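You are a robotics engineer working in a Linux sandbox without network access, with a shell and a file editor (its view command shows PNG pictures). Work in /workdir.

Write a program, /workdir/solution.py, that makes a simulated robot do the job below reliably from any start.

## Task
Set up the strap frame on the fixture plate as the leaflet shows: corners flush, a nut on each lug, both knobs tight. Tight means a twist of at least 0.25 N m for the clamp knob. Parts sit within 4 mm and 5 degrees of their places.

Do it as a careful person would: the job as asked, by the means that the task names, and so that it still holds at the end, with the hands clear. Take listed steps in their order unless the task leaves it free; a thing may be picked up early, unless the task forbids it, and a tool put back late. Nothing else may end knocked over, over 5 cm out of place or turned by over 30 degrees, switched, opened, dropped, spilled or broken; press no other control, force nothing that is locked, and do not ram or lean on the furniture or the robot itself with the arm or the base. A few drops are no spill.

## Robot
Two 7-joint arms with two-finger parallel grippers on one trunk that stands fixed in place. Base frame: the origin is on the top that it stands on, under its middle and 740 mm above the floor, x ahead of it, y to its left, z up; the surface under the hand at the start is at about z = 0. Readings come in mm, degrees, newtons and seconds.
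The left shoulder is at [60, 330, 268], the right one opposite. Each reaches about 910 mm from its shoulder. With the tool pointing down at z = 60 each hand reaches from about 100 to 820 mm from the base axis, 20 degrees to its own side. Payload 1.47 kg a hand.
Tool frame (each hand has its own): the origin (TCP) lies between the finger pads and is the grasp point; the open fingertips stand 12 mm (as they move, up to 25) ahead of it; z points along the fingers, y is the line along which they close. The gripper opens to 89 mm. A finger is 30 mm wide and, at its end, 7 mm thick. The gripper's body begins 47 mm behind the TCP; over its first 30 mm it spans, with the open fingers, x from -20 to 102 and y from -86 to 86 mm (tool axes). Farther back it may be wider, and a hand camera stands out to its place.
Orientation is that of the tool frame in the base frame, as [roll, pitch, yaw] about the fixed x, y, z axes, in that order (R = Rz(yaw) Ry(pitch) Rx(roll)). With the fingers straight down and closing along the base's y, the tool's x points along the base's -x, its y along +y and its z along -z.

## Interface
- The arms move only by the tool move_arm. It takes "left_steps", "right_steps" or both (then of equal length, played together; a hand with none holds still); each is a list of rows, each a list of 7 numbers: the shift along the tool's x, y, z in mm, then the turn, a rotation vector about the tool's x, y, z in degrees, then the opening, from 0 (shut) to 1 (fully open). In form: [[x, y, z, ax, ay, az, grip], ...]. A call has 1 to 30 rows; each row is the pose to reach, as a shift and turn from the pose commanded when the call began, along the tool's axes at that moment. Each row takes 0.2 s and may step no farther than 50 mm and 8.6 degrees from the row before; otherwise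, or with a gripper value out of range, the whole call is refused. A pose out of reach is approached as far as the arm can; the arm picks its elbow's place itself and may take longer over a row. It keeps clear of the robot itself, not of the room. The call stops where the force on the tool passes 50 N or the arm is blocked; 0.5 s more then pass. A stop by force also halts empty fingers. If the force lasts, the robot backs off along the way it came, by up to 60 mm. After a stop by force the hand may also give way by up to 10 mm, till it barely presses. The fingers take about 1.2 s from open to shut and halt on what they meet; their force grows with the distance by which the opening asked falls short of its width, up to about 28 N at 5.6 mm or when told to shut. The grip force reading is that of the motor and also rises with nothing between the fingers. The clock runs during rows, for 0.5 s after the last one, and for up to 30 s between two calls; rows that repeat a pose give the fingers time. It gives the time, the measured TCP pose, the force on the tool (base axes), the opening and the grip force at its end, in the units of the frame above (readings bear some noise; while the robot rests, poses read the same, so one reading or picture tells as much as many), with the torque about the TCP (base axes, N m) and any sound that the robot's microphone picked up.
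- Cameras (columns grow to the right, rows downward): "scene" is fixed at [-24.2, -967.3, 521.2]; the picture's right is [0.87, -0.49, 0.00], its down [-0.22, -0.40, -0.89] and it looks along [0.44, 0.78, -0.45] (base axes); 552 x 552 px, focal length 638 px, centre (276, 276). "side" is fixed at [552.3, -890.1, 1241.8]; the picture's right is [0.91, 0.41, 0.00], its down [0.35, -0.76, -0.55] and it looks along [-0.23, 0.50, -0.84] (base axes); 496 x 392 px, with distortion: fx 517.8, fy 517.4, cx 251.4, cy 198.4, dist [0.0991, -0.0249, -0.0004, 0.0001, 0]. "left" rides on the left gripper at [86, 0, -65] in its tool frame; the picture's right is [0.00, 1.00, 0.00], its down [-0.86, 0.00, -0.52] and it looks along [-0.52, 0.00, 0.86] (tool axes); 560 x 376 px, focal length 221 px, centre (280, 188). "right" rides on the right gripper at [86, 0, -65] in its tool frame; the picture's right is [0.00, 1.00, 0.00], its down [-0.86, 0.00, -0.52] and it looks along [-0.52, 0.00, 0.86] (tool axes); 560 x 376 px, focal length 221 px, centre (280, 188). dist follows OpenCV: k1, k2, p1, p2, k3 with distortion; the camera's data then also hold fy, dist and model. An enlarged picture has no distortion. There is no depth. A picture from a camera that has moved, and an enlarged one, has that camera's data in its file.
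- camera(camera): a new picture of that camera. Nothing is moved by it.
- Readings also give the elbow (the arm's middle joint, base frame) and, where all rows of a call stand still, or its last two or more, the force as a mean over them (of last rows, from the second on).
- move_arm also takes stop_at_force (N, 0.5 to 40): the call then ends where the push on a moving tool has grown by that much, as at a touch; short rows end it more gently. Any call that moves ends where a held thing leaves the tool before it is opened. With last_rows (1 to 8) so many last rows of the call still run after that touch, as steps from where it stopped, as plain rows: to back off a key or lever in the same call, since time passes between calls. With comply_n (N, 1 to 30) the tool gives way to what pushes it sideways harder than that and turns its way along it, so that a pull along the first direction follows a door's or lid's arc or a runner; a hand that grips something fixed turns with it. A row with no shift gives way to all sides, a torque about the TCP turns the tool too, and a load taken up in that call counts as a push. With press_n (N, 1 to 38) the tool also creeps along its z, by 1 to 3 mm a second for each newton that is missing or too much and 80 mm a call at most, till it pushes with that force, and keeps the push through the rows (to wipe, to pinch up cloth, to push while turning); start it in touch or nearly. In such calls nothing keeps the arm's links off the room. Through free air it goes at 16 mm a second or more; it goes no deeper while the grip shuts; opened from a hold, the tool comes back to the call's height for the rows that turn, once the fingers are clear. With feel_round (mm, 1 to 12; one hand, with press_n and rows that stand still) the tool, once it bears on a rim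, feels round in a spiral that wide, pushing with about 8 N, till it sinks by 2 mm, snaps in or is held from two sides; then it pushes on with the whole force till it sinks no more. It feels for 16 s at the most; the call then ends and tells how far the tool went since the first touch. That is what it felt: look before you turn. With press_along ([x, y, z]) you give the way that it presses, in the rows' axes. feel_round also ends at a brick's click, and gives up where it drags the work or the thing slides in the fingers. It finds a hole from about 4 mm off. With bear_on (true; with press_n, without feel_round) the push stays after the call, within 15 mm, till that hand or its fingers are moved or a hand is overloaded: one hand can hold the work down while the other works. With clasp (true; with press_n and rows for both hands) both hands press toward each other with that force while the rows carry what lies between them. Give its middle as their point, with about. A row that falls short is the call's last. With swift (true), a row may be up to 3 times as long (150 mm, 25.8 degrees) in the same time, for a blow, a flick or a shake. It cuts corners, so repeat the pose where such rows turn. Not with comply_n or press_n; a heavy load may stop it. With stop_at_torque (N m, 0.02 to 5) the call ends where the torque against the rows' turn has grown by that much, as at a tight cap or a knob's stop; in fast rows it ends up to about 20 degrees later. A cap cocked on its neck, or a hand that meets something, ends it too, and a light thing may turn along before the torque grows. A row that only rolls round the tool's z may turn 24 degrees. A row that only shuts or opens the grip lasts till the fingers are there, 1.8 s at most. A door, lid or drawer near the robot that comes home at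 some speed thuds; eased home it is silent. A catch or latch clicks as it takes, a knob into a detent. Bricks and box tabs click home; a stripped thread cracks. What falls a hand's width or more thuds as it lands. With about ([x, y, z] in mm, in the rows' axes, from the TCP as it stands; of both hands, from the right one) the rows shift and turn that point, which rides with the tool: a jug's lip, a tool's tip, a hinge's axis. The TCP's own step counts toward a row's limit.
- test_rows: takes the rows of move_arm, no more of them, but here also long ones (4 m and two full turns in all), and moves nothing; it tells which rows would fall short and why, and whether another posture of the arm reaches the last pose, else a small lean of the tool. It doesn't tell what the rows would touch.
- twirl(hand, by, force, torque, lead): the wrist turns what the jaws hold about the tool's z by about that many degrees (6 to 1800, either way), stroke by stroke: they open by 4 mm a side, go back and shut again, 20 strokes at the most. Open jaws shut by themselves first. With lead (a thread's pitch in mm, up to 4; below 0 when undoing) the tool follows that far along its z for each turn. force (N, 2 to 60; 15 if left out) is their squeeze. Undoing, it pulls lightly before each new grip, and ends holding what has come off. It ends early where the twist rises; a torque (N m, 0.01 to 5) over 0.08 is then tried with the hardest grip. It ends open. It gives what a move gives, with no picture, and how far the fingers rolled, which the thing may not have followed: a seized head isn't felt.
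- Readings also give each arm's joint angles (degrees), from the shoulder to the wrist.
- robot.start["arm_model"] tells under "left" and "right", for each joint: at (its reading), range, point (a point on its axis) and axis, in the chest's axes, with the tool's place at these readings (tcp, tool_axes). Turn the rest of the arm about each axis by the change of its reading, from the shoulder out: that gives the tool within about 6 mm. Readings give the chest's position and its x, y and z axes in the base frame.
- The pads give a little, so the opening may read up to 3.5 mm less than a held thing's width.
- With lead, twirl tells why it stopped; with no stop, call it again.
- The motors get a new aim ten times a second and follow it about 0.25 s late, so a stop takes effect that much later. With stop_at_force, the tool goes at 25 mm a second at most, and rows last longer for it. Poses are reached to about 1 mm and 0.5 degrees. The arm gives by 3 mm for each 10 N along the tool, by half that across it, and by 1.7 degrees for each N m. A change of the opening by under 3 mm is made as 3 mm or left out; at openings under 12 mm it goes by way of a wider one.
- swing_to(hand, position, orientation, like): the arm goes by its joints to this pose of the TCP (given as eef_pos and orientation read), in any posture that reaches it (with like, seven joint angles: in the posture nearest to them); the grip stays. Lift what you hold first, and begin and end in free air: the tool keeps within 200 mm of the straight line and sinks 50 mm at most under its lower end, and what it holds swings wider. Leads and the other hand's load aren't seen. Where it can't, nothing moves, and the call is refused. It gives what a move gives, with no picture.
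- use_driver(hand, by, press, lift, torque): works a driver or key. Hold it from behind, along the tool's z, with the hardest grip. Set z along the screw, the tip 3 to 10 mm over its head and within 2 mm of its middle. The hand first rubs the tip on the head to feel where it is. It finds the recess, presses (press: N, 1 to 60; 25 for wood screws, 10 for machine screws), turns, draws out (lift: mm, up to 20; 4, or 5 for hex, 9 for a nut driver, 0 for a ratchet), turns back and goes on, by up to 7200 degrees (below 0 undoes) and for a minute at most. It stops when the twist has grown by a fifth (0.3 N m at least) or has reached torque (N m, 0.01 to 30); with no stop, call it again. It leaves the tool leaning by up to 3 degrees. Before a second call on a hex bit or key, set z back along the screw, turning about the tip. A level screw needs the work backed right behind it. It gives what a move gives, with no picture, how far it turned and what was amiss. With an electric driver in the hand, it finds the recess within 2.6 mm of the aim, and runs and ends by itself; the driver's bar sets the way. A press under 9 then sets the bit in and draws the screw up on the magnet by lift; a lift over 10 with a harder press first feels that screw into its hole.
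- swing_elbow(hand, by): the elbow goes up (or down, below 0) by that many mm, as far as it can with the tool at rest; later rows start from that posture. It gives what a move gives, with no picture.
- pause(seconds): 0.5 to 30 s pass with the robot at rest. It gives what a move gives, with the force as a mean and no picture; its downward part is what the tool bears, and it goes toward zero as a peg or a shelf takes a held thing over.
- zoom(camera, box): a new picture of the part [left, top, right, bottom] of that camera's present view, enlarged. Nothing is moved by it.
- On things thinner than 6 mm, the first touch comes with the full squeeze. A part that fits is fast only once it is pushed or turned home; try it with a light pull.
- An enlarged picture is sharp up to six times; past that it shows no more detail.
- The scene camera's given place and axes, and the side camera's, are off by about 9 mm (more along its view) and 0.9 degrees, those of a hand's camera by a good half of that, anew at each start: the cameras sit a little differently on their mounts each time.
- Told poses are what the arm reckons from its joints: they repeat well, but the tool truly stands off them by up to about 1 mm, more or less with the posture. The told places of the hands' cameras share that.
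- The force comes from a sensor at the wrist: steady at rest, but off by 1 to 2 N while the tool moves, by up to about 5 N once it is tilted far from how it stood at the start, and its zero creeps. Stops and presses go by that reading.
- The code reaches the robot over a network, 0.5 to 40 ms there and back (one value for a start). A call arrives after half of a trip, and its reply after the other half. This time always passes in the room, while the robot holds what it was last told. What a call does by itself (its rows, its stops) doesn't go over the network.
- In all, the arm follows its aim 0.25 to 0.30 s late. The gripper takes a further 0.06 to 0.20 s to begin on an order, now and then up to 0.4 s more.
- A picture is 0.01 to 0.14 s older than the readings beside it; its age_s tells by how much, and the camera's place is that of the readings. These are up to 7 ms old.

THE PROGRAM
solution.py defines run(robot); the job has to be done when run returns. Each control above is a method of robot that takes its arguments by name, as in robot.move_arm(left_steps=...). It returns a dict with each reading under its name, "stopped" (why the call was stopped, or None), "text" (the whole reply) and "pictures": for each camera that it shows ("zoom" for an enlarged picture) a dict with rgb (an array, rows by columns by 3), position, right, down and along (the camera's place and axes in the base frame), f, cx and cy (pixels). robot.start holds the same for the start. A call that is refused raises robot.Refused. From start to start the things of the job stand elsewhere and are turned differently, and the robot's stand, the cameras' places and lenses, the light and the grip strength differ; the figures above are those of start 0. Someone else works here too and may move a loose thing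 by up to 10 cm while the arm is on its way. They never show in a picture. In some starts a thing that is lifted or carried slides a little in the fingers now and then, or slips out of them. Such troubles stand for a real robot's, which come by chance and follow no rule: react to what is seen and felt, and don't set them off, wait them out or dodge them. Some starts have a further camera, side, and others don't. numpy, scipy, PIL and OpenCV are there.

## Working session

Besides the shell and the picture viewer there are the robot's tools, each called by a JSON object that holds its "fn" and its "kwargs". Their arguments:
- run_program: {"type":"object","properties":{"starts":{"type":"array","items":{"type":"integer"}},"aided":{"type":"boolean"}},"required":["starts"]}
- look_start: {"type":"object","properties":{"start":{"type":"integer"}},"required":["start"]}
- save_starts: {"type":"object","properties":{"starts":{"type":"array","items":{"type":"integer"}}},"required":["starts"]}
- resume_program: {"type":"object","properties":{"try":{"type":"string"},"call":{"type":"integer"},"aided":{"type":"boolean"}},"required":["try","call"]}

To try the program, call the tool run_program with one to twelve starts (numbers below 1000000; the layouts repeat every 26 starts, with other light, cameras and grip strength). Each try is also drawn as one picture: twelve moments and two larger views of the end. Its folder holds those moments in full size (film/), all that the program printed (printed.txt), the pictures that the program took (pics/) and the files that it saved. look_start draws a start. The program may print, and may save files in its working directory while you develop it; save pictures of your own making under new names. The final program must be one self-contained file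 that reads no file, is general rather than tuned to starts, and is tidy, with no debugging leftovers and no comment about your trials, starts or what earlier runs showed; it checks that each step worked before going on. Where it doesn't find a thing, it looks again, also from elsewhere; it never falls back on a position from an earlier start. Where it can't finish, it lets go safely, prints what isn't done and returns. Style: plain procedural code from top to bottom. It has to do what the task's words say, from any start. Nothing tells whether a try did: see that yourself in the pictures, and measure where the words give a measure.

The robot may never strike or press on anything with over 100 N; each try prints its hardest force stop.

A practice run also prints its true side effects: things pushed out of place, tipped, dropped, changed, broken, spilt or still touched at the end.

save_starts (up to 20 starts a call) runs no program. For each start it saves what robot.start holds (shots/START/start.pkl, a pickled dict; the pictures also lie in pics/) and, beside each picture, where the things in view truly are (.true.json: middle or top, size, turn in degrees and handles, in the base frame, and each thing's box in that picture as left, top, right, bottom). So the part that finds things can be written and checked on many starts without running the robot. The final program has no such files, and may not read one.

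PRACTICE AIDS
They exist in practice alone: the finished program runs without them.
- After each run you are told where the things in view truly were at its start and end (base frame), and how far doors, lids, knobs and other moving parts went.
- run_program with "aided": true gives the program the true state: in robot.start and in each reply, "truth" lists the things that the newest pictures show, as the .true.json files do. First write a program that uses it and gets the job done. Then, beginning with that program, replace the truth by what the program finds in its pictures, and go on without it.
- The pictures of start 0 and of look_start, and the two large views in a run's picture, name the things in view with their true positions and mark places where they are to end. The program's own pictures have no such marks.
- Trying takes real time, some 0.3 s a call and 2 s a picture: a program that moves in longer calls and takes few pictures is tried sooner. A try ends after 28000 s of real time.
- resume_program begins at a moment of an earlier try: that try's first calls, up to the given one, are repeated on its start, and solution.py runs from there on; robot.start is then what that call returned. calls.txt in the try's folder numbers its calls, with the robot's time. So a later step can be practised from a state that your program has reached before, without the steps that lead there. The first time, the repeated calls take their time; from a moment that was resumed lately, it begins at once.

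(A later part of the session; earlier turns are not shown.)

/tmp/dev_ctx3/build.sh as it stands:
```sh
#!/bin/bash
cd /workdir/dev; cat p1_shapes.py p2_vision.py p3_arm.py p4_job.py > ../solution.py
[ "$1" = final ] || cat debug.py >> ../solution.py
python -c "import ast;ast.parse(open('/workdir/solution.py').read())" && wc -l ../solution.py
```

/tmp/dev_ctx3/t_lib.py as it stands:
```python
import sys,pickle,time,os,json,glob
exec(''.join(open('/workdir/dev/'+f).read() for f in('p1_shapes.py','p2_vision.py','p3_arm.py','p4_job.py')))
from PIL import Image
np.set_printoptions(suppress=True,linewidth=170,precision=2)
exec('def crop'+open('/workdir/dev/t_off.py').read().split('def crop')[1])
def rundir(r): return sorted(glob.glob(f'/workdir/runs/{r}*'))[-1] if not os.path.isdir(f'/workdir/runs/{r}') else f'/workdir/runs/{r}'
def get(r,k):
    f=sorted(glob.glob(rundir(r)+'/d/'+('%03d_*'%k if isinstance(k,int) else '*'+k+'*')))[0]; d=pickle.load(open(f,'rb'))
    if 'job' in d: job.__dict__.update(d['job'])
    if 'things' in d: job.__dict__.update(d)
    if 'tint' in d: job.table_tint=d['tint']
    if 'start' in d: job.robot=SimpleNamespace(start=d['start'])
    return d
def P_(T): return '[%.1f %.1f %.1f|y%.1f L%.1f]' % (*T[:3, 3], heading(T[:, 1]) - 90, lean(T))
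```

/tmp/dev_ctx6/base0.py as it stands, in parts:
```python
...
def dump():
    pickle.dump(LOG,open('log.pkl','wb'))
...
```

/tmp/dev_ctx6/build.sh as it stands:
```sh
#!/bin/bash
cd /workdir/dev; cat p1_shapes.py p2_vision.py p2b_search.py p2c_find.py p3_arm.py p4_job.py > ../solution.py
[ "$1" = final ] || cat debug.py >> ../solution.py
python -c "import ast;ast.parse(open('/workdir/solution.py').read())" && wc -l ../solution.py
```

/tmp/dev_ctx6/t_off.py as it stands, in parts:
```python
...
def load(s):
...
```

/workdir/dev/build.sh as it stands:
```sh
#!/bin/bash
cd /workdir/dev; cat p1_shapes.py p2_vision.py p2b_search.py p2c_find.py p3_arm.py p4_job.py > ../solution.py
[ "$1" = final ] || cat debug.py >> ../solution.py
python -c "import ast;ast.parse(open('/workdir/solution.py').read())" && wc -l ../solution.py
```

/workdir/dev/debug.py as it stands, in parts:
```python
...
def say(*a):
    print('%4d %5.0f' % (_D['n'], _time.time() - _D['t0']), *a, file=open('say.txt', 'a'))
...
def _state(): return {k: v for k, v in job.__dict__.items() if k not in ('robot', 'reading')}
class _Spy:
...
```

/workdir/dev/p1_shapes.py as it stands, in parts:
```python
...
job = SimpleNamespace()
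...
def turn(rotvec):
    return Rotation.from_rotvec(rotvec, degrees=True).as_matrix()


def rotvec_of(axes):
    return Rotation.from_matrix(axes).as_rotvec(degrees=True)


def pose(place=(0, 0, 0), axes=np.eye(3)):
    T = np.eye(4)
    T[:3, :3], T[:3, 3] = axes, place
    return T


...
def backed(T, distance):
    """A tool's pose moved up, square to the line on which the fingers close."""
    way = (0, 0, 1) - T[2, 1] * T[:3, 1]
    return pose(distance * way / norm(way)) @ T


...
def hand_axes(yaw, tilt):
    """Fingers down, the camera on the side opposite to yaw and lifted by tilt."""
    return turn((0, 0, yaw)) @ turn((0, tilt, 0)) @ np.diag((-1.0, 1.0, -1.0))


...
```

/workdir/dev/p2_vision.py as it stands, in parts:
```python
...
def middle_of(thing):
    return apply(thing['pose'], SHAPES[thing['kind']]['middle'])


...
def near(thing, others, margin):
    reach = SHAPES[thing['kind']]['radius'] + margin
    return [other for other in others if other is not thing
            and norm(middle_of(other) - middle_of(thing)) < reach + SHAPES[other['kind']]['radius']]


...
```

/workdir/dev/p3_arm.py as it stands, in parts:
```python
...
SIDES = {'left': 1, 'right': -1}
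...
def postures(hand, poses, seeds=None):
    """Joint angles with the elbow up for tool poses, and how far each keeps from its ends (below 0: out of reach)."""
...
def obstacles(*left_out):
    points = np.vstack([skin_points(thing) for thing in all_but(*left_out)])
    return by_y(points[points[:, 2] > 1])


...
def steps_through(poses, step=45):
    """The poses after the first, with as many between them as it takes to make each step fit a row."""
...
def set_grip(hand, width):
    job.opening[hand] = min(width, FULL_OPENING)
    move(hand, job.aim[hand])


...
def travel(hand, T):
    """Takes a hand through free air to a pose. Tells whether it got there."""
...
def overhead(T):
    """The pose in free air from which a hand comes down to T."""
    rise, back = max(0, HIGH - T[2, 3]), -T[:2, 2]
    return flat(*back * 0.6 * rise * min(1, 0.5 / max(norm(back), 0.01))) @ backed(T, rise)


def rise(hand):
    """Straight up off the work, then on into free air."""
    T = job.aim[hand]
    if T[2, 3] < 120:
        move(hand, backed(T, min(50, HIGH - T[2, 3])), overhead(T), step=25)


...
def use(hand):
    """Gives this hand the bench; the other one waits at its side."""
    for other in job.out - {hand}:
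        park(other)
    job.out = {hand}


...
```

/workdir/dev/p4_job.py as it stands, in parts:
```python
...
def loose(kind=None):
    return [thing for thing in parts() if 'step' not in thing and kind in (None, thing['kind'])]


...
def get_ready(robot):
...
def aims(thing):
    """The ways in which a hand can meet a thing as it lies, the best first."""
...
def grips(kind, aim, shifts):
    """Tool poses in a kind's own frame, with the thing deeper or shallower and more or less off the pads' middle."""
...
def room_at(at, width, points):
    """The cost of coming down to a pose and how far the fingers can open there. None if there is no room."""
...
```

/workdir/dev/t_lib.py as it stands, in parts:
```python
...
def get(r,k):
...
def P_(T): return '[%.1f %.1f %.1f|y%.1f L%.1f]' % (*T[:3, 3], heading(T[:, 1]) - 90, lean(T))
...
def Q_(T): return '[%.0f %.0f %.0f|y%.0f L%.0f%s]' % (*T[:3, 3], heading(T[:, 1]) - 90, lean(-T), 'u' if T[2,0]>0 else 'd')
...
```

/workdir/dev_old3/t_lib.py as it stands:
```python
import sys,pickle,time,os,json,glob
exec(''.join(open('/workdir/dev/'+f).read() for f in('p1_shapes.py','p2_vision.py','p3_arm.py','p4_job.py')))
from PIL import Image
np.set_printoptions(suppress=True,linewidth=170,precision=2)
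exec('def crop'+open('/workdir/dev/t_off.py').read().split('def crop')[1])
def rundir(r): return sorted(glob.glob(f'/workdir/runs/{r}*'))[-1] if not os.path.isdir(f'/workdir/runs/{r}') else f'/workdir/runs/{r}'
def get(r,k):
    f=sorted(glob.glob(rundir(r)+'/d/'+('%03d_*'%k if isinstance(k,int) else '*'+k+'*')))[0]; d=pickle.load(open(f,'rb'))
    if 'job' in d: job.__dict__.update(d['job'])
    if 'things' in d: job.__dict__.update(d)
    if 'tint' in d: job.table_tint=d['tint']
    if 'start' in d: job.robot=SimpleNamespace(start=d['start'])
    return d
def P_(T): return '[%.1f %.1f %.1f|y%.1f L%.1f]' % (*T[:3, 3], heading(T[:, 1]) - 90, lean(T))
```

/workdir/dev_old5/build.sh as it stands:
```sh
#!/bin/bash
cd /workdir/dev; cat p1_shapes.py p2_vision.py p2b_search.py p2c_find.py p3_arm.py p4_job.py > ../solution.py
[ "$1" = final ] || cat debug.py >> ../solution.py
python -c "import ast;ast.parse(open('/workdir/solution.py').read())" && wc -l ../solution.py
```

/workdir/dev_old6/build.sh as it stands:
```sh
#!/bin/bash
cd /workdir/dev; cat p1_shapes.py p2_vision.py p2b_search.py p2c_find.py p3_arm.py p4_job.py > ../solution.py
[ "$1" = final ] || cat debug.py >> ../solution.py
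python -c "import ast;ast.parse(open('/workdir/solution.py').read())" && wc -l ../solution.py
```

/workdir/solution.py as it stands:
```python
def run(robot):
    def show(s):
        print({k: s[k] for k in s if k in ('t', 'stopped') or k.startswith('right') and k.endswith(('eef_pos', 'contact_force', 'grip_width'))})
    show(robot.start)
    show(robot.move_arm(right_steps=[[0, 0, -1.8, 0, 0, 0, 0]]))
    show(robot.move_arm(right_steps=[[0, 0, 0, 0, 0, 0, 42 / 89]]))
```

{"fn": "resume_program", "kwargs": {"try": "030_start15", "call": 735}}

```text
start 15: the program ran to its end; ended at 956 s after 2 calls; force stops 0; side effects: none; picture: runs/037_start15/film.png
truly, at the start (base frame, mm): stop pin middle [349.0, -451.0, 21.0], turned -172.0 degrees; stop pin middle [247.0, -479.0, 21.0], turned 102.0 degrees; stop pin middle [349.0, -517.0, 21.0], turned 157.0 degrees; stop pin middle [515.0, 24.0, 21.0], turned 59.0 degrees; locating pin middle [545.0, -286.0, 24.0], turned 130.0 degrees; strap lug middle [411.0, -252.0, 18.0], turned -90.0 degrees; weld nut middle [360.0, -389.0, 5.0], turned 27.0 degrees; long frame tube middle [86.0, 149.0, 13.0], turned 5.0 degrees; short frame tube middle [194.0, 233.0, 13.0], turned 145.0 degrees; clamp bar middle [483.0, 279.0, 5.0], turned 128.0 degrees; thick washer middle [411.0, -372.0, 18.0], turned -90.0 degrees; locating pin middle [203.0, -187.0, 24.0], turned 40.0 degrees; strap lug middle [411.0, -312.0, 18.0], turned -89.0 degrees; weld nut middle [479.0, -300.0, 5.0], turned -52.0 degrees; long frame tube middle [355.0, 257.0, 13.0], turned -64.0 degrees; short frame tube middle [496.0, 386.0, 13.0], turned -178.0 degrees
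truly, at the end (base frame, mm): stop pin middle [256.0, 55.0, 27.0], turned -93.0 degrees; stop pin middle [406.0, -95.0, 27.0], turned 176.0 degrees; stop pin middle [406.0, 55.0, 27.0], turned -121.0 degrees; stop pin middle [256.0, -95.0, 27.0], turned 55.0 degrees; locating pin middle [306.0, -145.0, 28.0], turned 157.0 degrees; strap lug middle [306.0, -145.0, 21.0], turned -90.0 degrees; weld nut middle [356.0, 105.0, 29.0], turned 90.0 degrees; long frame tube middle [381.0, -19.0, 31.0], turned 90.0 degrees; short frame tube middle [331.0, 72.0, 31.0], turned 90.0 degrees; clamp bar middle [331.0, -70.0, 48.0], turned 90.0 degrees; thick washer middle [331.0, 30.0, 56.0], turned 60.0 degrees; locating pin middle [356.0, 105.0, 28.0], turned 83.0 degrees; strap lug middle [356.0, 105.0, 21.0], turned -90.0 degrees; weld nut middle [306.0, -145.0, 29.0], turned 30.0 degrees; long frame tube middle [281.0, -20.0, 31.0], turned -90.0 degrees; short frame tube middle [331.0, -112.0, 31.0], turned 90.0 degrees
{'stopped': None, 't': 954.4, 'right_eef_pos': [330.6, -70.7, 78.3], 'right_contact_force': [-0.1, 0.4, 3.2], 'right_grip_width': 27.9}
{'stopped': None, 't': 955.1, 'right_eef_pos': [330.5, -70.8, 78.3], 'right_contact_force': [0.1, 0.9, -0.1], 'right_grip_width': 27.9}
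{'stopped': None, 't': 956.3, 'right_eef_pos': [330.6, -70.8, 78.3], 'right_contact_force': [0.1, 0.8, -0.3], 'right_grip_width': 42.0}
```

```bash
cd /workdir; cat > /tmp/why.py <<'E'
exec(open('/workdir/dev/t_lib.py').read())
get('031_start22','stock'); get('031_start22',162)
th=[t for t in loose('nut')][0]; print(P_(th['pose'])); job.reading={'left_grip_width':0,'right_grip_width':0}
print([ (t['kind'],middle_of(t).round()) for t in near(th,job.things,100)])
print(job.robot.start['arm_model']['right']['range'])
points=obstacles(th); rows=[]
for aim in aims(th):
    variants=list(grips('nut',aim,(0,5,-5,9,-9,12,-12)))
    for c,T in aim.picks:
        ok=[(g,room_at(T@g,aim.width,points)) for _,g in variants]; ok=[o for o in ok if o[1]]
        if not ok: continue
        P=T@ok[0][0]; out=[]
        for hand in SIDES:
            above,ra=postures(hand,[overhead(P)]); below,r=postures(hand,[P],above)
            lc=links_clear; links_clear=lambda h,p,j:np.ones(len(p),bool)
            a2,ra2=postures(hand,[overhead(P)]); b2,r2=postures(hand,[P],a2); links_clear=lc
            out.append('%s %3.0f %3.0f (%3.0f %3.0f)'%(hand[0],ra[0],r[0],ra2[0],r2[0]))
        w=P@(0,0,-260,1)
        rows.append((aim.width,Q_(P),w[:3].round(),*out,b2[0].round()))
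for r in rows:
    if r[2][0]>170: print(*r)
E
OMP_NUM_THREADS=1 python /tmp/why.py
```

```text
[155.4 -324.3 0.0|y2.9 L0.0]
[('wall', array([812., -20., 318.])), ('column', array([  42., -330.,  165.])), ('rack', array([ 290., -320.,    8.])), ('knob', array([ 215., -225.,   14.]))]
[[-175.0, 175.0], [-116.0, 118.0], [-175.0, 175.0], [-3.0, 181.0], [-175.0, 175.0], [-95.0, 178.0], [-175.0, 175.0]]
17 [160 -324 28|y-177 L12d] [ 214. -321.  282.] l  -1  -1 ( 62  61) r   2  -1 (  2  -1) [   3. -112.    0.  177.    0.  105.    0.]
17 [158 -324 29|y-177 L18d] [ 238. -320.  276.] l  -1  -1 ( 59  59) r   6  -1 (  6  -1) [  3. -50.   0. 177.   0.  60.   0.]
17 [157 -324 30|y-177 L24d] [ 263. -319.  268.] l  -1  -1 ( 55  57) r  11  -1 ( 11  -1) [  3. -33.  -0. 177.   0.  55.   0.]
17 [156 -324 30|y-177 L30d] [ 286. -318.  255.] l  -1  -1 ( 50  55) r  15   0 ( 15   0) [  3. -22.  -0. 177.   0.  55.   0.]
19.6 [156 -325 29|y-207 L24d] [ 251. -373.  267.] l  -1  -1 ( -1  -1) r   9  -1 (  9  -1) [-11. -36.  -0. 177.   8.  56.  11.]
19.6 [156 -324 29|y-147 L24d] [ 245. -266.  267.] l  -1  -1 ( 79  67) r   9  -1 (  9  -1) [ 17. -36.   0. 177.  -8.  56. -10.]
17 [164 -324 29|y3 L48u] [ 357. -314.  203.] l  -1  -1 ( -1  42) r  -1  -1 ( -1  -1) [  -2.    3.    5.  161.   -0.   64. -171.]
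19.6 [156 -325 31|y-207 L30d] [ 272. -384.  256.] l  -1  -1 ( -1  -1) r  14  -1 ( 14  -1) [-11. -24.  -1. 177.   9.  55.   8.]
19.6 [156 -324 31|y-147 L30d] [ 266. -253.  256.] l  -1  -1 ( 80  67) r  14  -1 ( 14  -1) [ 18. -24.   1. 177.  -8.  55.  -8.]
17 [167 -324 28|y3 L54u] [ 377. -313.  180.] l  -1  -1 ( -1  32) r  -1  -1 ( -1  -1) [ -14.   11.   17.  156.   -3.   68. -171.]
17 [162 -334 28|y-57 L54u] [ 276. -511.  180.] l  -1  -1 ( -1  -1) r   2  -1 (  2  -1) [ -45.    6.    7.  163.   17.   65. -171.]
19.6 [166 -330 28|y-27 L54u] [ 353. -426.  181.] l  -1  -1 ( -1  -1) r  -1  -1 ( -1  -1) [ -30.    9.   12.  158.    7.   67. -171.]
```

```bash
cd /workdir; echo "031_start22 161" > dev/resume.txt; dev/build.sh; cat >> solution.py <<'E'
def run(robot):
    get_ready(_Spy(robot))
    nut = np.array((157, -324, 0))
    for hand in ('left', 'right'):
        use(hand); rise(hand); set_grip(hand, 31)
        say('AT', hand, travel(hand, pose((300, -300, 200), hand_axes(-177, -10))))
        for yaw, tilts in [(y, (-6, -12, -18, -24, -30, -36)) for y in (-177, -147, -207, -117)] + [(y, (24, 36, 48, 60)) for y in (3, 63, -57, -87, 93)]:
            for tilt in tilts:
                for r in (0, -15):
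                    P = pose(nut + (r, 0, 29), hand_axes(yaw, tilt))
                    rows = inv(job.aim[hand]) @ np.array([overhead(P), backed(P, 50), P])
                    t = robot.test_rows(**{hand + '_steps': [[*map(float, row[:3, 3]), *map(float, rotvec_of(row[:3, :3])), 0.35] for row in rows]})['text']
                    a, ra = postures(hand, [overhead(P)]); b, rb = postures(hand, [P], a)
                    say('TEST', hand[0], yaw, tilt, r, 'model %.0f %.0f J4 %.0f' % (ra[0], rb[0], b[0][3]), t.replace('\n', ' | ')[:420])
E
```

```text
2151 ../solution.py
```

{"fn": "resume_program", "kwargs": {"try": "031_start22", "call": 558}}

```text
start 22: the program ran to its end; ended at 774 s after 193 calls; force stops 0; side effects: none; picture: runs/038_start22/film.png
truly, at the start (base frame, mm): stop pin middle [143.0, -116.0, 21.0], turned 110.0 degrees; stop pin middle [358.0, -529.0, 21.0], turned 153.0 degrees; stop pin middle [490.0, -196.0, 21.0], turned -171.0 degrees; stop pin middle [143.0, -234.0, 21.0], turned 83.0 degrees; locating pin middle [197.0, -284.0, 24.0], turned 10.0 degrees; strap lug middle [411.0, -252.0, 18.0], turned -90.0 degrees; weld nut middle [157.0, -324.0, 5.0], turned -148.0 degrees; long frame tube middle [142.0, 168.0, 13.0], turned -2.0 degrees; short frame tube middle [313.0, 314.0, 13.0], turned 173.0 degrees; clamp bar middle [551.0, 337.0, 5.0], turned -15.0 degrees; thick washer middle [411.0, -372.0, 18.0], turned -90.0 degrees; locating pin middle [189.0, -9.0, 24.0], turned 57.0 degrees; strap lug middle [411.0, -314.0, 18.0], turned -90.0 degrees; weld nut middle [192.0, -57.0, 5.0], turned -178.0 degrees; long frame tube middle [316.0, 503.0, 13.0], turned 167.0 degrees; short frame tube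 middle [455.0, 168.0, 13.0], turned 80.0 degrees
truly, at the end (base frame, mm): stop pin middle [406.0, 55.0, 27.0], turned 150.0 degrees; stop pin middle [256.0, 55.0, 27.0], turned -122.0 degrees; stop pin middle [256.0, -95.0, 27.0], turned 170.0 degrees; stop pin middle [406.0, -95.0, 27.0], turned 9.0 degrees; locating pin middle [356.0, 105.0, 28.0], turned -24.0 degrees; strap lug middle [306.0, -144.0, 21.0], turned -90.0 degrees; weld nut middle [157.0, -324.0, 5.0], turned -148.0 degrees; long frame tube middle [381.0, -20.0, 31.0], turned 90.0 degrees; short frame tube middle [331.0, 71.0, 31.0], turned 90.0 degrees; clamp bar middle [551.0, 337.0, 5.0], turned -15.0 degrees; thick washer middle [411.0, -372.0, 18.0], turned -90.0 degrees; locating pin middle [306.0, -145.0, 28.0], turned 57.0 degrees; strap lug middle [356.0, 106.0, 21.0], turned -91.0 degrees; weld nut middle [356.0, 106.0, 29.0], turned -150.0 degrees; long frame tube middle [280.0, -19.0, 31.0], turned 90.0 degrees; short frame tube middle [332.0, -111.0, 31.0], turned 90.0 degrees
```

```bash
cd /workdir; grep -E " AT | TEST " runs/038_start22/say.txt | awk '{$1="";$2="";$3=""};1' | sed -E 's/Nothing was moved\.?//; s/ +/ /g' | cut -c1-260 | awk 'NR<4 || 1' | head -100
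```

```text
 left True
 l -177 -6 0 model -1 -1 J4 73 left hand would fall short: row 1, 2, 3 (row 1: the arm would meet the other arm; short by 84.0 mm and 2.0 degrees; no clear posture reaches the last pose from here; it does with the tool turned by [-1.0, 15.0, 0.0] degrees about
 l -177 -6 -15 model -1 -1 J4 74 left hand would fall short: row 1, 2, 3 (row 1: the arm would meet the other arm; short by 98.0 mm and 2.0 degrees; no clear posture reaches the last pose from here)
 l -177 -12 0 model -1 -1 J4 71 left hand would fall short: row 1, 2, 3 (row 1: the arm would meet the other arm; short by 71.0 mm and 1.0 degrees; no clear posture reaches the last pose from here; it does with the tool turned by [-11.0, 10.0, 2.0] degrees abo
 l -177 -12 -15 model -1 -1 J4 72 left hand would fall short: row 1, 2, 3 (row 1: the arm would meet the other arm; short by 86.0 mm and 1.0 degrees; no clear posture reaches the last pose from here)
 l -177 -18 0 model -1 -1 J4 69 left hand would fall short: row 1, 2, 3 (row 1: the arm would meet the other arm; short by 57.0 mm and 4.0 degrees; no clear posture reaches the last pose from here; it does with the tool turned by [-11.0, 10.0, 3.0] degrees abo
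 l -177 -18 -15 model -1 -1 J4 70 left hand would fall short: row 1, 2, 3 (row 1: the arm would meet the other arm; short by 73.0 mm and 4.0 degrees; no clear posture reaches the last pose from here)
 l -177 -24 0 model -1 -1 J4 66 left hand would fall short: row 1, 2, 3 (row 1: the arm would meet the other arm; short by 41.0 mm and 5.0 degrees; another posture of the arm reaches the last pose)
 l -177 -24 -15 model -1 -1 J4 68 left hand would fall short: row 1, 2, 3 (row 1: the arm would meet the other arm; short by 58.0 mm and 6.0 degrees; no clear posture reaches the last pose from here)
 l -177 -30 0 model -1 -1 J4 63 left hand would fall short: row 1, 2, 3 (row 1: the arm would meet the other arm; short by 19.0 mm and 3.0 degrees; another posture of the arm reaches the last pose)
 l -177 -30 -15 model -1 -1 J4 65 left hand would fall short: row 1, 2, 3 (row 1: the arm would meet the other arm; short by 42.0 mm and 6.0 degrees; no clear posture reaches the last pose from here)
 l -177 -36 0 model 45 -1 J4 58 left hand would fall short: row 2, 3 (row 2: the arm would meet the other arm; short by 77.0 mm and 0.0 degrees; no clear posture reaches the last pose from here; it does with the tool turned by [1.0, -15.0, 0.0] degrees about t
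 l -177 -36 -15 model -1 -1 J4 61 left hand would fall short: row 1, 2, 3 (row 1: the arm would meet the other arm; short by 29.0 mm and 6.0 degrees; no clear posture reaches the last pose from here)
 l -147 -6 0 model -1 -1 J4 78 left hand would fall short: row 1, 2, 3 (row 1: the arm would meet the other arm; short by 84.0 mm and 17.0 degrees; no clear posture reaches the last pose from here)
 l -147 -6 -15 model -1 -1 J4 79 left hand would fall short: row 1, 2, 3 (row 1: the arm would meet the other arm; short by 98.0 mm and 18.0 degrees; no clear posture reaches the last pose from here)
 l -147 -12 0 model -1 -1 J4 81 left hand would fall short: row 1, 2, 3 (row 1: the arm would meet the other arm; short by 73.0 mm and 16.0 degrees; no clear posture reaches the last pose from here)
 l -147 -12 -15 model -1 -1 J4 83 left hand would fall short: row 1, 2, 3 (row 1: the arm would meet the other arm; short by 88.0 mm and 17.0 degrees; no clear posture reaches the last pose from here)
 l -147 -18 0 model -1 -1 J4 84 left hand would fall short: row 1, 2, 3 (row 1: the arm would meet the other arm; short by 60.0 mm and 14.0 degrees; no clear posture reaches the last pose from here)
 l -147 -18 -15 model -1 -1 J4 85 left hand would fall short: row 1, 2, 3 (row 1: the arm would meet the other arm; short by 76.0 mm and 16.0 degrees; no clear posture reaches the last pose from here)
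 l -147 -24 0 model -1 -1 J4 86 left hand would fall short: row 1, 2, 3 (row 1: the arm would meet the other arm; short by 46.0 mm and 11.0 degrees; no clear posture reaches the last pose from here)
 l -147 -24 -15 model -1 -1 J4 87 left hand would fall short: row 1, 2, 3 (row 1: the arm would meet the other arm; short by 62.0 mm and 14.0 degrees; no clear posture reaches the last pose from here)
 l -147 -30 0 model -1 -1 J4 87 left hand would fall short: row 1, 2, 3 (row 1: the arm would meet the other arm; short by 25.0 mm and 7.0 degrees; no clear posture reaches the last pose from here)
 l -147 -30 -15 model -1 -1 J4 88 left hand would fall short: row 1, 2, 3 (row 1: the arm would meet the other arm; short by 46.0 mm and 12.0 degrees; no clear posture reaches the last pose from here)
 l -147 -36 0 model 80 -1 J4 88 left hand would fall short: row 1, 2, 3 (row 1: the arm would meet the other arm; short by 5.0 mm and 1.0 degrees; no clear posture reaches the last pose from here)
 l -147 -36 -15 model -1 -1 J4 89 left hand would fall short: row 1, 2, 3 (row 1: the arm would meet the other arm; short by 32.0 mm and 9.0 degrees; no clear posture reaches the last pose from here)
 l -207 -6 0 model -1 -1 J4 67 left hand would fall short: row 1, 2, 3 (row 1: the arm would meet the other arm; short by 88.0 mm and 18.0 degrees; no clear posture reaches the last pose from here)
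 l -207 -6 -15 model -1 -1 J4 69 left hand would fall short: row 1, 2, 3 (row 1: the arm would meet the other arm; short by 101.0 mm and 19.0 degrees; no clear posture reaches the last pose from here)
 l -207 -12 0 model -1 -1 J4 59 left hand would fall short: row 1, 2, 3 (row 1: the arm would meet the other arm; short by 77.0 mm and 16.0 degrees; no clear posture reaches the last pose from here)
 l -207 -12 -15 model -1 -1 J4 61 left hand would fall short: row 1, 2, 3 (row 1: the arm would meet the other arm; short by 91.0 mm and 18.0 degrees; no clear posture reaches the last pose from here)
 l -207 -18 0 model -1 -1 J4 47 left hand would fall short: row 1, 2, 3 (row 1: the arm would meet the other arm; short by 64.0 mm and 15.0 degrees; no clear posture reaches the last pose from here)
 l -207 -18 -15 model -1 -1 J4 50 left hand would fall short: row 1, 2, 3 (row 1: the arm would meet the other arm; short by 80.0 mm and 17.0 degrees; no clear posture reaches the last pose from here)
 l -207 -24 0 model -1 -1 J4 23 left hand would fall short: row 1, 2, 3 (row 1: the arm is stretched; short by 88.0 mm and 23.0 degrees; no clear posture reaches the last pose from here)
 l -207 -24 -15 model -1 -1 J4 31 left hand would fall short: row 1, 2, 3 (row 1: the arm is stretched; short by 85.0 mm and 20.0 degrees; no clear posture reaches the last pose from here)
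 l -207 -30 0 model -1 -1 J4 34 left hand would fall short: row 1, 2, 3 (row 1: the arm is stretched; short by 100.0 mm and 29.0 degrees; no clear posture reaches the last pose from here)
 l -207 -30 -15 model -1 -1 J4 28 left hand would fall short: row 1, 2, 3 (row 1: the arm is stretched; short by 103.0 mm and 27.0 degrees; no clear posture reaches the last pose from here)
 l -207 -36 0 model -1 -1 J4 26 left hand would fall short: row 1, 2, 3 (row 1: the arm is stretched; short by 103.0 mm and 32.0 degrees; no clear posture reaches the last pose from here)
 l -207 -36 -15 model -1 -1 J4 28 left hand would fall short: row 1, 2, 3 (row 1: the arm is stretched; short by 113.0 mm and 32.0 degrees; no clear posture reaches the last pose from here)
 l -117 -6 0 model -1 -1 J4 82 left hand would fall short: row 1, 2, 3 (row 1: the arm would meet the other arm; short by 89.0 mm and 35.0 degrees; no clear posture reaches the last pose from here)
 l -117 -6 -15 model -1 -1 J4 83 left hand would fall short: row 1, 2, 3 (row 1: the arm would meet the other arm; short by 103.0 mm and 38.0 degrees; no clear posture reaches the last pose from here)
 l -117 -12 0 model -1 -1 J4 89 left hand would fall short: row 1, 2, 3 (row 1: the arm would meet the other arm; short by 81.0 mm and 34.0 degrees; no clear posture reaches the last pose from here)
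 l -117 -12 -15 model -1 -1 J4 90 left hand would fall short: row 1, 2, 3 (row 1: the arm would meet the other arm; short by 95.0 mm and 35.0 degrees; no clear posture reaches the last pose from here)
 l -117 -18 0 model -1 -1 J4 94 left hand would fall short: row 1, 2, 3 (row 1: the arm would meet the other arm; short by 71.0 mm and 31.0 degrees; no clear posture reaches the last pose from here)
 l -117 -18 -15 model -1 -1 J4 95 left hand would fall short: row 1, 2, 3 (row 1: the arm would meet the other arm; short by 87.0 mm and 33.0 degrees; no clear posture reaches the last pose from here)
 l -117 -24 0 model -1 -1 J4 98 left hand would fall short: row 1, 2, 3 (row 1: the arm would meet the other arm; short by 61.0 mm and 27.0 degrees; no clear posture reaches the last pose from here)
 l -117 -24 -15 model -1 -1 J4 99 left hand would fall short: row 1, 2, 3 (row 1: the arm would meet the other arm; short by 77.0 mm and 31.0 degrees; no clear posture reaches the last pose from here)
 l -117 -30 0 model -1 -1 J4 101 left hand would fall short: row 1, 2, 3 (row 1: the arm would meet the other arm; short by 45.0 mm and 21.0 degrees; no clear posture reaches the last pose from here)
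 l -117 -30 -15 model -1 -1 J4 102 left hand would fall short: row 1, 2, 3 (row 1: the arm would meet the other arm; short by 63.0 mm and 27.0 degrees; no clear posture reaches the last pose from here)
 l -117 -36 0 model 67 -1 J4 102 left hand would fall short: row 1, 2, 3 (row 1: the arm would meet the other arm; short by 29.0 mm and 14.0 degrees; no clear posture reaches the last pose from here)
 l -117 -36 -15 model -1 -1 J4 103 left hand would fall short: row 1, 2, 3 (row 1: the arm would meet the other arm; short by 52.0 mm and 22.0 degrees; no clear posture reaches the last pose from here)
 l 3 24 0 model -1 -1 J4 66 left hand would fall short: row 1, 2, 3 (row 1: the arm would meet the other arm; short by 31.0 mm and 43.0 degrees; no clear posture reaches the last pose from here)
 l 3 24 -15 model -1 -1 J4 68 left hand would fall short: row 1, 2, 3 (row 1: the arm would meet the other arm; short by 79.0 mm and 101.0 degrees; no clear posture reaches the last pose from here)
 l 3 36 0 model -1 -1 J4 59 left hand would fall short: row 1, 2, 3 (row 1: the arm would meet the other arm; short by 25.0 mm and 37.0 degrees; no clear posture reaches the last pose from here)
 l 3 36 -15 model -1 -1 J4 61 left hand would fall short: row 1, 2, 3 (row 1: the arm would meet the other arm; short by 31.0 mm and 42.0 degrees; no clear posture reaches the last pose from here)
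 l 3 48 0 model -1 -1 J4 48 left hand would fall short: row 1, 2, 3 (row 1: the arm would meet the other arm; short by 17.0 mm and 26.0 degrees; no clear posture reaches the last pose from here)
 l 3 48 -15 model -1 -1 J4 52 left hand would fall short: row 1, 2, 3 (row 1: the arm would meet the other arm; short by 26.0 mm and 35.0 degrees; no clear posture reaches the last pose from here)
 l 3 60 0 model -1 -1 J4 22 left hand would fall short: row 1, 2, 3 (row 1: the arm is stretched; short by 3.0 mm and 5.0 degrees; no clear posture reaches the last pose from here)
 l 3 60 -15 model -1 -1 J4 8 left hand would fall short: row 1, 2, 3 (row 1: the arm would meet the other arm; short by 13.0 mm and 18.0 degrees; no clear posture reaches the last pose from here)
 l 63 24 0 model -1 -1 J4 98 left hand would fall short: row 1, 2, 3 (row 1: the arm would meet the other arm; short by 76.0 mm and 67.0 degrees; no clear posture reaches the last pose from here)
 l 63 24 -15 model -1 -1 J4 99 left hand would fall short: row 1, 2, 3 (row 1: the arm would meet the other arm; short by 88.0 mm and 71.0 degrees; no clear posture reaches the last pose from here)
 l 63 36 0 model -1 -1 J4 102 left hand would fall short: row 1, 2, 3 (row 1: the arm would meet the other arm; short by 74.0 mm and 68.0 degrees; no clear posture reaches the last pose from here)
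 l 63 36 -15 model -1 -1 J4 103 left hand would fall short: row 1, 2, 3 (row 1: the arm would meet the other arm; short by 87.0 mm and 73.0 degrees; no clear posture reaches the last pose from here)
 l 63 48 0 model -1 -1 J4 127 left hand would fall short: row 1, 2, 3 (row 1: the arm would meet the other arm; short by 74.0 mm and 70.0 degrees; no clear posture reaches the last pose from here)
 l 63 48 -15 model -1 -1 J4 126 left hand would fall short: row 1, 2, 3 (row 1: the arm would meet the other arm; short by 88.0 mm and 75.0 degrees; no clear posture reaches the last pose from here)
 l 63 60 0 model -1 -1 J4 119 left hand would fall short: row 1, 2, 3 (row 1: the arm would meet the other arm; short by 73.0 mm and 71.0 degrees; no clear posture reaches the last pose from here)
 l 63 60 -15 model -1 -1 J4 118 left hand would fall short: row 1, 2, 3 (row 1: the arm would meet the other arm; short by 89.0 mm and 77.0 degrees; no clear posture reaches the last pose from here)
 l -57 24 0 model -1 -1 J4 33 left hand would fall short: row 1, 2, 3 (row 1: the arm is stretched; short by 106.0 mm and 90.0 degrees; no clear posture reaches the last pose from here)
 l -57 24 -15 model -1 -1 J4 33 left hand would fall short: row 1, 2, 3 (row 1: the arm is stretched; short by 115.0 mm and 90.0 degrees; no clear posture reaches the last pose from here)
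 l -57 36 0 model -1 -1 J4 15 left hand would fall short: row 1, 2, 3 (row 1: the arm is stretched; short by 125.0 mm and 108.0 degrees; no clear posture reaches the last pose from here)
 l -57 36 -15 model -1 -1 J4 15 left hand would fall short: row 1, 2, 3 (row 1: the arm is stretched; short by 135.0 mm and 108.0 degrees; no clear posture reaches the last pose from here)
 l -57 48 0 model -1 -1 J4 30 left hand would fall short: row 1, 2, 3 (row 1: the arm is stretched; short by 131.0 mm and 116.0 degrees; no clear posture reaches the last pose from here)
 l -57 48 -15 model -1 -1 J4 30 left hand would fall short: row 1, 2, 3 (row 1: the arm is stretched; short by 142.0 mm and 116.0 degrees; no clear posture reaches the last pose from here)
 l -57 60 0 model -1 -1 J4 15 left hand would fall short: row 1, 2, 3 (row 1: the arm is stretched; short by 134.0 mm and 123.0 degrees; no clear posture reaches the last pose from here)
 l -57 60 -15 model -1 -1 J4 16 left hand would fall short: row 1, 2, 3 (row 1: the arm is stretched; short by 145.0 mm and 122.0 degrees; no clear posture reaches the last pose from here)
 l -87 24 0 model -1 -1 J4 30 left hand would fall short: row 1, 2, 3 (row 1: the arm is stretched; short by 100.0 mm and 59.0 degrees; no clear posture reaches the last pose from here)
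 l -87 24 -15 model -1 -1 J4 31 left hand would fall short: row 1, 2, 3 (row 1: the arm is stretched; short by 112.0 mm and 61.0 degrees; no clear posture reaches the last pose from here)
 l -87 36 0 model -1 -1 J4 12 left hand would fall short: row 1, 2, 3 (row 1: the arm is stretched; short by 128.0 mm and 79.0 degrees; no clear posture reaches the last pose from here)
 l -87 36 -15 model -1 -1 J4 12 left hand would fall short: row 1, 2, 3 (row 1: the arm is stretched; short by 136.0 mm and 77.0 degrees; no clear posture reaches the last pose from here)
 l -87 48 0 model -1 -1 J4 26 left hand would fall short: row 1, 2, 3 (row 1: the arm is stretched; short by 137.0 mm and 88.0 degrees; no clear posture reaches the last pose from here)
 l -87 48 -15 model -1 -1 J4 26 left hand would fall short: row 1, 2, 3 (row 1: the arm is stretched; short by 148.0 mm and 88.0 degrees; no clear posture reaches the last pose from here)
 l -87 60 0 model -1 -1 J4 11 left hand would fall short: row 1, 2, 3 (row 1: the arm is stretched; short by 143.0 mm and 97.0 degrees; no clear posture reaches the last pose from here)
 l -87 60 -15 model -1 -1 J4 11 left hand would fall short: row 1, 2, 3 (row 1: the arm is stretched; short by 155.0 mm and 97.0 degrees; no clear posture reaches the last pose from here)
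 l 93 24 0 model -1 -1 J4 104 left hand would fall short: row 1, 2, 3 (row 1: the arm would meet the other arm; short by 88.0 mm and 54.0 degrees; no clear posture reaches the last pose from here)
 l 93 24 -15 model -1 -1 J4 105 left hand would fall short: row 1, 2, 3 (row 1: the arm would meet the other arm; short by 101.0 mm and 57.0 degrees; no clear posture reaches the last pose from here)
 l 93 36 0 model -1 -1 J4 112 left hand would fall short: row 1, 2, 3 (row 1: the arm would meet the other arm; short by 90.0 mm and 58.0 degrees; no clear posture reaches the last pose from here)
 l 93 36 -15 model -1 -1 J4 113 left hand would fall short: row 1, 2, 3 (row 1: the arm would meet the other arm; short by 104.0 mm and 61.0 degrees; no clear posture reaches the last pose from here)
 l 93 48 0 model -1 -1 J4 116 left hand would fall short: row 1, 2, 3 (row 1: the arm would meet the other arm; short by 92.0 mm and 62.0 degrees; no clear posture reaches the last pose from here)
 l 93 48 -15 model -1 -1 J4 117 left hand would fall short: row 1, 2, 3 (row 1: the arm would meet the other arm; short by 105.0 mm and 65.0 degrees; no clear posture reaches the last pose from here)
 l 93 60 0 model -1 -1 J4 115 left hand would fall short: row 1, 2, 3 (row 1: the arm would meet the other arm; short by 93.0 mm and 66.0 degrees; no clear posture reaches the last pose from here)
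 l 93 60 -15 model -1 -1 J4 116 left hand would fall short: row 1, 2, 3 (row 1: the arm would meet the other arm; short by 107.0 mm and 69.0 degrees; no clear posture reaches the last pose from here)
 right True
 r -177 -6 0 model -1 -1 J4 177 right hand would fall short: row 1, 2, 3 (row 1: the arm would meet the robot's body; short by 12.0 mm and 0.0 degrees; no clear posture reaches the last pose from here)
 r -177 -6 -15 model -1 -1 J4 177 right hand would fall short: row 1, 2, 3 (row 1: the arm would meet the robot's body; short by 28.0 mm and 1.0 degrees; no clear posture reaches the last pose from here)
 r -177 -12 0 model 2 -1 J4 177 right hand would fall short: row 2, 3 (row 2: the arm would meet the robot's body; short by 41.0 mm and 0.0 degrees; no clear posture reaches the last pose from here)
 r -177 -12 -15 model 1 -1 J4 177 right hand would fall short: row 1, 2, 3 (row 1: the arm would meet the robot's body; short by 10.0 mm and 0.0 degrees; no clear posture reaches the last pose from here)
 r -177 -18 0 model 6 -1 J4 177 right hand would fall short: row 2, 3 (row 2: the arm would meet the robot's body; short by 28.0 mm and 0.0 degrees; no clear posture reaches the last pose from here; it does with the tool turned by [-28.0, -1.0, 9.0] degrees ab
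 r -177 -18 -15 model 4 -1 J4 177 right hand would fall short: row 2, 3 (row 2: the arm would meet the robot's body; short by 42.0 mm and 0.0 degrees; no clear posture reaches the last pose from here)
 r -177 -24 0 model 11 -1 J4 177 right hand would fall short: row 2, 3 (row 2: the arm would meet the robot's body; short by 26.0 mm and 0.0 degrees; no clear posture reaches the last pose from here; it does with the tool turned by [-27.0, -1.0, 12.0] degrees 
 r -177 -24 -15 model 9 -1 J4 177 right hand would fall short: row 2, 3 (row 2: the arm would meet the robot's body; short by 37.0 mm and 0.0 degrees; no clear posture reaches the last pose from here)
 r -177 -30 0 model 15 0 J4 177 right hand would fall short: row 2, 3 (row 2: the arm would meet the robot's body; short by 26.0 mm and 0.0 degrees; no clear posture reaches the last pose from here)
 r -177 -30 -15 model 13 -1 J4 177 right hand would fall short: row 2, 3 (row 2: the arm would meet the robot's body; short by 36.0 mm and 0.0 degrees; no clear posture reaches the last pose from here)
```

```bash
cd /workdir; grep -E " TEST r" runs/038_start22/say.txt | awk '{$1="";$2="";$3=""};1' | sed -E "s/right hand would fall short: //; s/the arm would meet the robot's body/BODY/; s/no clear posture reaches the last pose from here/no/; s/ +/ /g; s/ degrees//g; s/about.*//" | cut -c1-170 | grep -v " -15 model"; grep -E " TEST l -177 -(6|12|18|36) 0" runs/038_start22/say.txt | sed 's/.*no clear/no clear/'; python - <<'E'
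import pickle,glob,numpy as np
np.set_printoptions(suppress=True,precision=1)
d=pickle.load(open(glob.glob('/workdir/runs/031_start22/d/*stock*')[0],'rb'))
m=d['start']['arm_model']['right']
for k in m: print(k,np.array(m[k]))
E
```

```text
 r -177 -6 0 model -1 -1 J4 177 row 1, 2, 3 (row 1: BODY; short by 12.0 mm and 0.0; no)
 r -177 -12 0 model 2 -1 J4 177 row 2, 3 (row 2: BODY; short by 41.0 mm and 0.0; no)
 r -177 -18 0 model 6 -1 J4 177 row 2, 3 (row 2: BODY; short by 28.0 mm and 0.0; no; it does with the tool turned by [-28.0, -1.0, 9.0] 
 r -177 -24 0 model 11 -1 J4 177 row 2, 3 (row 2: BODY; short by 26.0 mm and 0.0; no; it does with the tool turned by [-27.0, -1.0, 12.0] 
 r -177 -30 0 model 15 0 J4 177 row 2, 3 (row 2: BODY; short by 26.0 mm and 0.0; no)
 r -177 -36 0 model 19 5 J4 172 row 2, 3 (row 2: BODY; short by 26.0 mm and 0.0; no)
 r -147 -6 0 model -1 -1 J4 177 row 1, 2, 3 (row 1: BODY; short by 17.0 mm and 3.0; no)
 r -147 -12 0 model 1 -1 J4 177 row 2, 3 (row 2: BODY; short by 48.0 mm and 0.0; no)
 r -147 -18 0 model 5 -1 J4 177 row 2, 3 (row 2: BODY; short by 36.0 mm and 0.0; no)
 r -147 -24 0 model 9 -1 J4 177 row 2, 3 (row 2: BODY; short by 34.0 mm and 0.0; no)
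 r -147 -30 0 model 14 -1 J4 177 row 2, 3 (row 2: BODY; short by 32.0 mm and 0.0; no)
 r -147 -36 0 model 17 4 J4 173 row 2, 3 (row 2: BODY; short by 32.0 mm and 0.0; no)
 r -207 -6 0 model -1 -1 J4 177 row 1, 2, 3 (row 1: BODY; short by 8.0 mm and 2.0; no)
 r -207 -12 0 model 1 -1 J4 177 row 2, 3 (row 2: BODY; short by 47.0 mm and 0.0; no)
 r -207 -18 0 model 5 -1 J4 177 row 2, 3 (row 2: BODY; short by 36.0 mm and 0.0; no)
 r -207 -24 0 model 9 -1 J4 177 row 2, 3 (row 2: BODY; short by 35.0 mm and 0.0; no)
 r -207 -30 0 model 14 -1 J4 177 row 2, 3 (row 2: BODY; short by 34.0 mm and 0.0; no)
 r -207 -36 0 model 17 4 J4 173 row 2, 3 (row 2: BODY; short by 32.0 mm and 0.0; no)
 r -117 -6 0 model -1 -1 J4 177 row 1, 2, 3 (row 1: BODY; short by 14.0 mm and 6.0; no)
 r -117 -12 0 model -1 -1 J4 177 row 1, 2, 3 (row 1: BODY; short by 4.0 mm and 1.0; no)
 r -117 -18 0 model 3 -1 J4 177 row 2, 3 (row 2: BODY; short by 45.0 mm and 0.0; no)
 r -117 -24 0 model 6 -1 J4 177 row 2, 3 (row 2: BODY; short by 40.0 mm and 0.0; no)
 r -117 -30 0 model 10 -1 J4 177 row 2, 3 (row 2: BODY; short by 39.0 mm and 0.0; no)
 r -117 -36 0 model 13 -1 J4 177 row 2, 3 (row 2: BODY; short by 39.0 mm and 0.0; no)
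 r 3 24 0 model 2 -1 J4 177 row 1, 2, 3 (row 1: BODY; short by 4.0 mm and 5.0; no)
 r 3 36 0 model -1 -1 J4 172 row 2, 3 (row 2: BODY; short by 26.0 mm and 0.0; no)
 r 3 48 0 model -1 -1 J4 162 row 2, 3 (row 2: BODY; short by 24.0 mm and 0.0; no)
 r 3 60 0 model -1 -1 J4 153 row 2, 3 (row 2: BODY; short by 59.0 mm and 0.0; no)
 r 63 24 0 model 6 -1 J4 177 row 2, 3 (row 2: BODY; short by 66.0 mm and 0.0; no)
 r 63 36 0 model 10 -1 J4 177 row 2, 3 (row 2: BODY; short by 40.0 mm and 0.0; no)
 r 63 48 0 model 5 -1 J4 169 row 2, 3 (row 2: BODY; short by 42.0 mm and 0.0; no)
 r 63 60 0 model 1 -1 J4 160 row 2, 3 (row 2: BODY; short by 44.0 mm and 0.0; no)
 r -57 24 0 model 6 -1 J4 177 row 2, 3 (row 2: BODY; short by 42.0 mm and 0.0; no)
 r -57 36 0 model 10 -1 J4 177 row 2, 3 (row 2: BODY; short by 41.0 mm and 0.0; no)
 r -57 48 0 model 6 -1 J4 169 row 2, 3 (row 2: BODY; short by 44.0 mm and 0.0; no)
 r -57 60 0 model 1 -1 J4 160 row 2, 3 (row 2: BODY; short by 45.0 mm and 0.0; no)
 r -87 24 0 model 1 -1 J4 177 row 1, 2, 3 (row 1: BODY; short by 39.0 mm and 23.0; no)
 r -87 36 0 model 6 -1 J4 177 row 1, 2, 3 (row 1: BODY; short by 36.0 mm and 22.0; no)
 r -87 48 0 model 11 0 J4 176 row 1, 2, 3 (row 1: BODY; short by 33.0 mm and 21.0; no)
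 r -87 60 0 model 5 -1 J4 168 row 1, 2, 3 (row 1: BODY; short by 5.0 mm and 3.0; no)
 r 93 24 0 model 1 -1 J4 177 row 1, 2, 3 (row 1: BODY; short by 34.0 mm and 21.0; no)
 r 93 36 0 model 6 -1 J4 177 row 1, 2, 3 (row 1: BODY; short by 27.0 mm and 17.0; no)
 r 93 48 0 model 11 0 J4 176 row 2, 3 (row 2: BODY; short by 77.0 mm and 1.0; no)
 r 93 60 0 model 5 -1 J4 167 row 2, 3 (row 2: BODY; short by 80.0 mm and 1.0; no)
no clear posture reaches the last pose from here; it does with the tool turned by [-1.0, 15.0, 0.0] degrees about the base axes)
no clear posture reaches the last pose from here; it does with the tool turned by [-11.0, 10.0, 2.0] degrees about the base axes)
no clear posture reaches the last pose from here; it does with the tool turned by [-11.0, 10.0, 3.0] degrees about the base axes)
no clear posture reaches the last pose from here; it does with the tool turned by [1.0, -15.0, 0.0] degrees about the base axes)
at [  61.1  -28.8  -22.9  118.1  -10.9   88.6 -139. ]
range [[-175.  175.]
 [-116.  118.]
 [-175.  175.]
 [  -3.  181.]
 [-175.  175.]
 [ -95.  178.]
 [-175.  175.]]
point [[  60.  -330.     0. ]
 [  60.  -330.     0. ]
 [  -8.2 -453.3  256.9]
 [  30.2 -426.1  280.2]
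 [ 299.3 -211.1  348.6]
 [ 299.3 -211.1  348.6]
 [ 356.8 -161.3  251.7]]
axis [[ 0.   0.   1. ]
 [-0.9  0.5  0. ]
 [-0.2 -0.4  0.9]
 [-0.6  0.7  0.2]
 [ 0.8  0.7 -0. ]
 [-0.7  0.8 -0. ]
 [ 0.  -0.  -1. ]]
slides [False False False False False False False]
tcp [ 357.1 -161.3  101.9]
tool_axes [[-1. -0. -0.]
 [-0.  1. -0.]
 [ 0. -0. -1.]]
```

```bash
cd /workdir; dev/build.sh; cat >> solution.py <<'E'
def run(robot):
    get_ready(_Spy(robot))
    base = np.array((60, -330, 0)); data = []; rng = np.random.default_rng(1)
    def test(hand, poses):
        rows = inv(job.aim[hand]) @ np.array(poses)
        return robot.test_rows(**{hand + '_steps': [[*map(float, row[:3, 3]), *map(float, rotvec_of(row[:3, :3])), 0.35] for row in rows]})['text']
    for hand, n in (('left', 420), ('right', 260)):
        use(hand); rise(hand); set_grip(hand, 31)
        say('AT', hand, travel(hand, pose((330, -280, 160), hand_axes(-177, -20))), job.reading['left_joint angles'], job.reading['right_joint angles'])
        for k in range(n):
            bearing = rng.uniform(-45, 110) if hand == 'left' else rng.uniform(-100, 100)
            u = turn((0, 0, bearing)) @ X
            yaw, tilt = bearing + 180 + rng.uniform(-60, 60), rng.uniform(-45, 0)
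            if k % 3 == 0: yaw, tilt = yaw - 180, rng.uniform(20, 60)
            z = rng.choice((29, 29, 45, 80, 150))
            A = hand_axes(yaw, tilt); far, P = (pose(base + r * u + z * Z, A) for r in (290, 50))
            if postures(hand, [far])[1][0] < 5: continue
            mid = steps_through([job.aim[hand], far], 400)
            t = test(hand, [mid[len(mid) // 2], far, P])
            data.append((hand, bearing, yaw, tilt, z, t))
    _pickle.dump((data, _state(), job.reading['right_joint angles']), open('limits.pkl', 'wb'))
E
```

```text
2151 ../solution.py
```

{"fn": "resume_program", "kwargs": {"try": "031_start22", "call": 558}}

```text
start 22: the program ran to its end; ended at 782 s after 374 calls; force stops 0; side effects: none; picture: runs/039_start22/film.png
truly, at the start (base frame, mm): stop pin middle [143.0, -116.0, 21.0], turned 110.0 degrees; stop pin middle [358.0, -529.0, 21.0], turned 153.0 degrees; stop pin middle [490.0, -196.0, 21.0], turned -171.0 degrees; stop pin middle [143.0, -234.0, 21.0], turned 83.0 degrees; locating pin middle [197.0, -284.0, 24.0], turned 10.0 degrees; strap lug middle [411.0, -252.0, 18.0], turned -90.0 degrees; weld nut middle [157.0, -324.0, 5.0], turned -148.0 degrees; long frame tube middle [142.0, 168.0, 13.0], turned -2.0 degrees; short frame tube middle [313.0, 314.0, 13.0], turned 173.0 degrees; clamp bar middle [551.0, 337.0, 5.0], turned -15.0 degrees; thick washer middle [411.0, -372.0, 18.0], turned -90.0 degrees; locating pin middle [189.0, -9.0, 24.0], turned 57.0 degrees; strap lug middle [411.0, -314.0, 18.0], turned -90.0 degrees; weld nut middle [192.0, -57.0, 5.0], turned -178.0 degrees; long frame tube middle [316.0, 503.0, 13.0], turned 167.0 degrees; short frame tube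 middle [455.0, 168.0, 13.0], turned 80.0 degrees
truly, at the end (base frame, mm): stop pin middle [406.0, 55.0, 27.0], turned 150.0 degrees; stop pin middle [256.0, 55.0, 27.0], turned -122.0 degrees; stop pin middle [256.0, -95.0, 27.0], turned 170.0 degrees; stop pin middle [406.0, -95.0, 27.0], turned 9.0 degrees; locating pin middle [356.0, 105.0, 28.0], turned -24.0 degrees; strap lug middle [306.0, -144.0, 21.0], turned -90.0 degrees; weld nut middle [157.0, -324.0, 5.0], turned -148.0 degrees; long frame tube middle [381.0, -20.0, 31.0], turned 90.0 degrees; short frame tube middle [331.0, 71.0, 31.0], turned 90.0 degrees; clamp bar middle [551.0, 337.0, 5.0], turned -15.0 degrees; thick washer middle [411.0, -372.0, 18.0], turned -90.0 degrees; locating pin middle [306.0, -145.0, 28.0], turned 57.0 degrees; strap lug middle [356.0, 106.0, 21.0], turned -91.0 degrees; weld nut middle [356.0, 106.0, 29.0], turned -150.0 degrees; long frame tube middle [280.0, -19.0, 31.0], turned 90.0 degrees; short frame tube middle [332.0, -111.0, 31.0], turned 90.0 degrees
```

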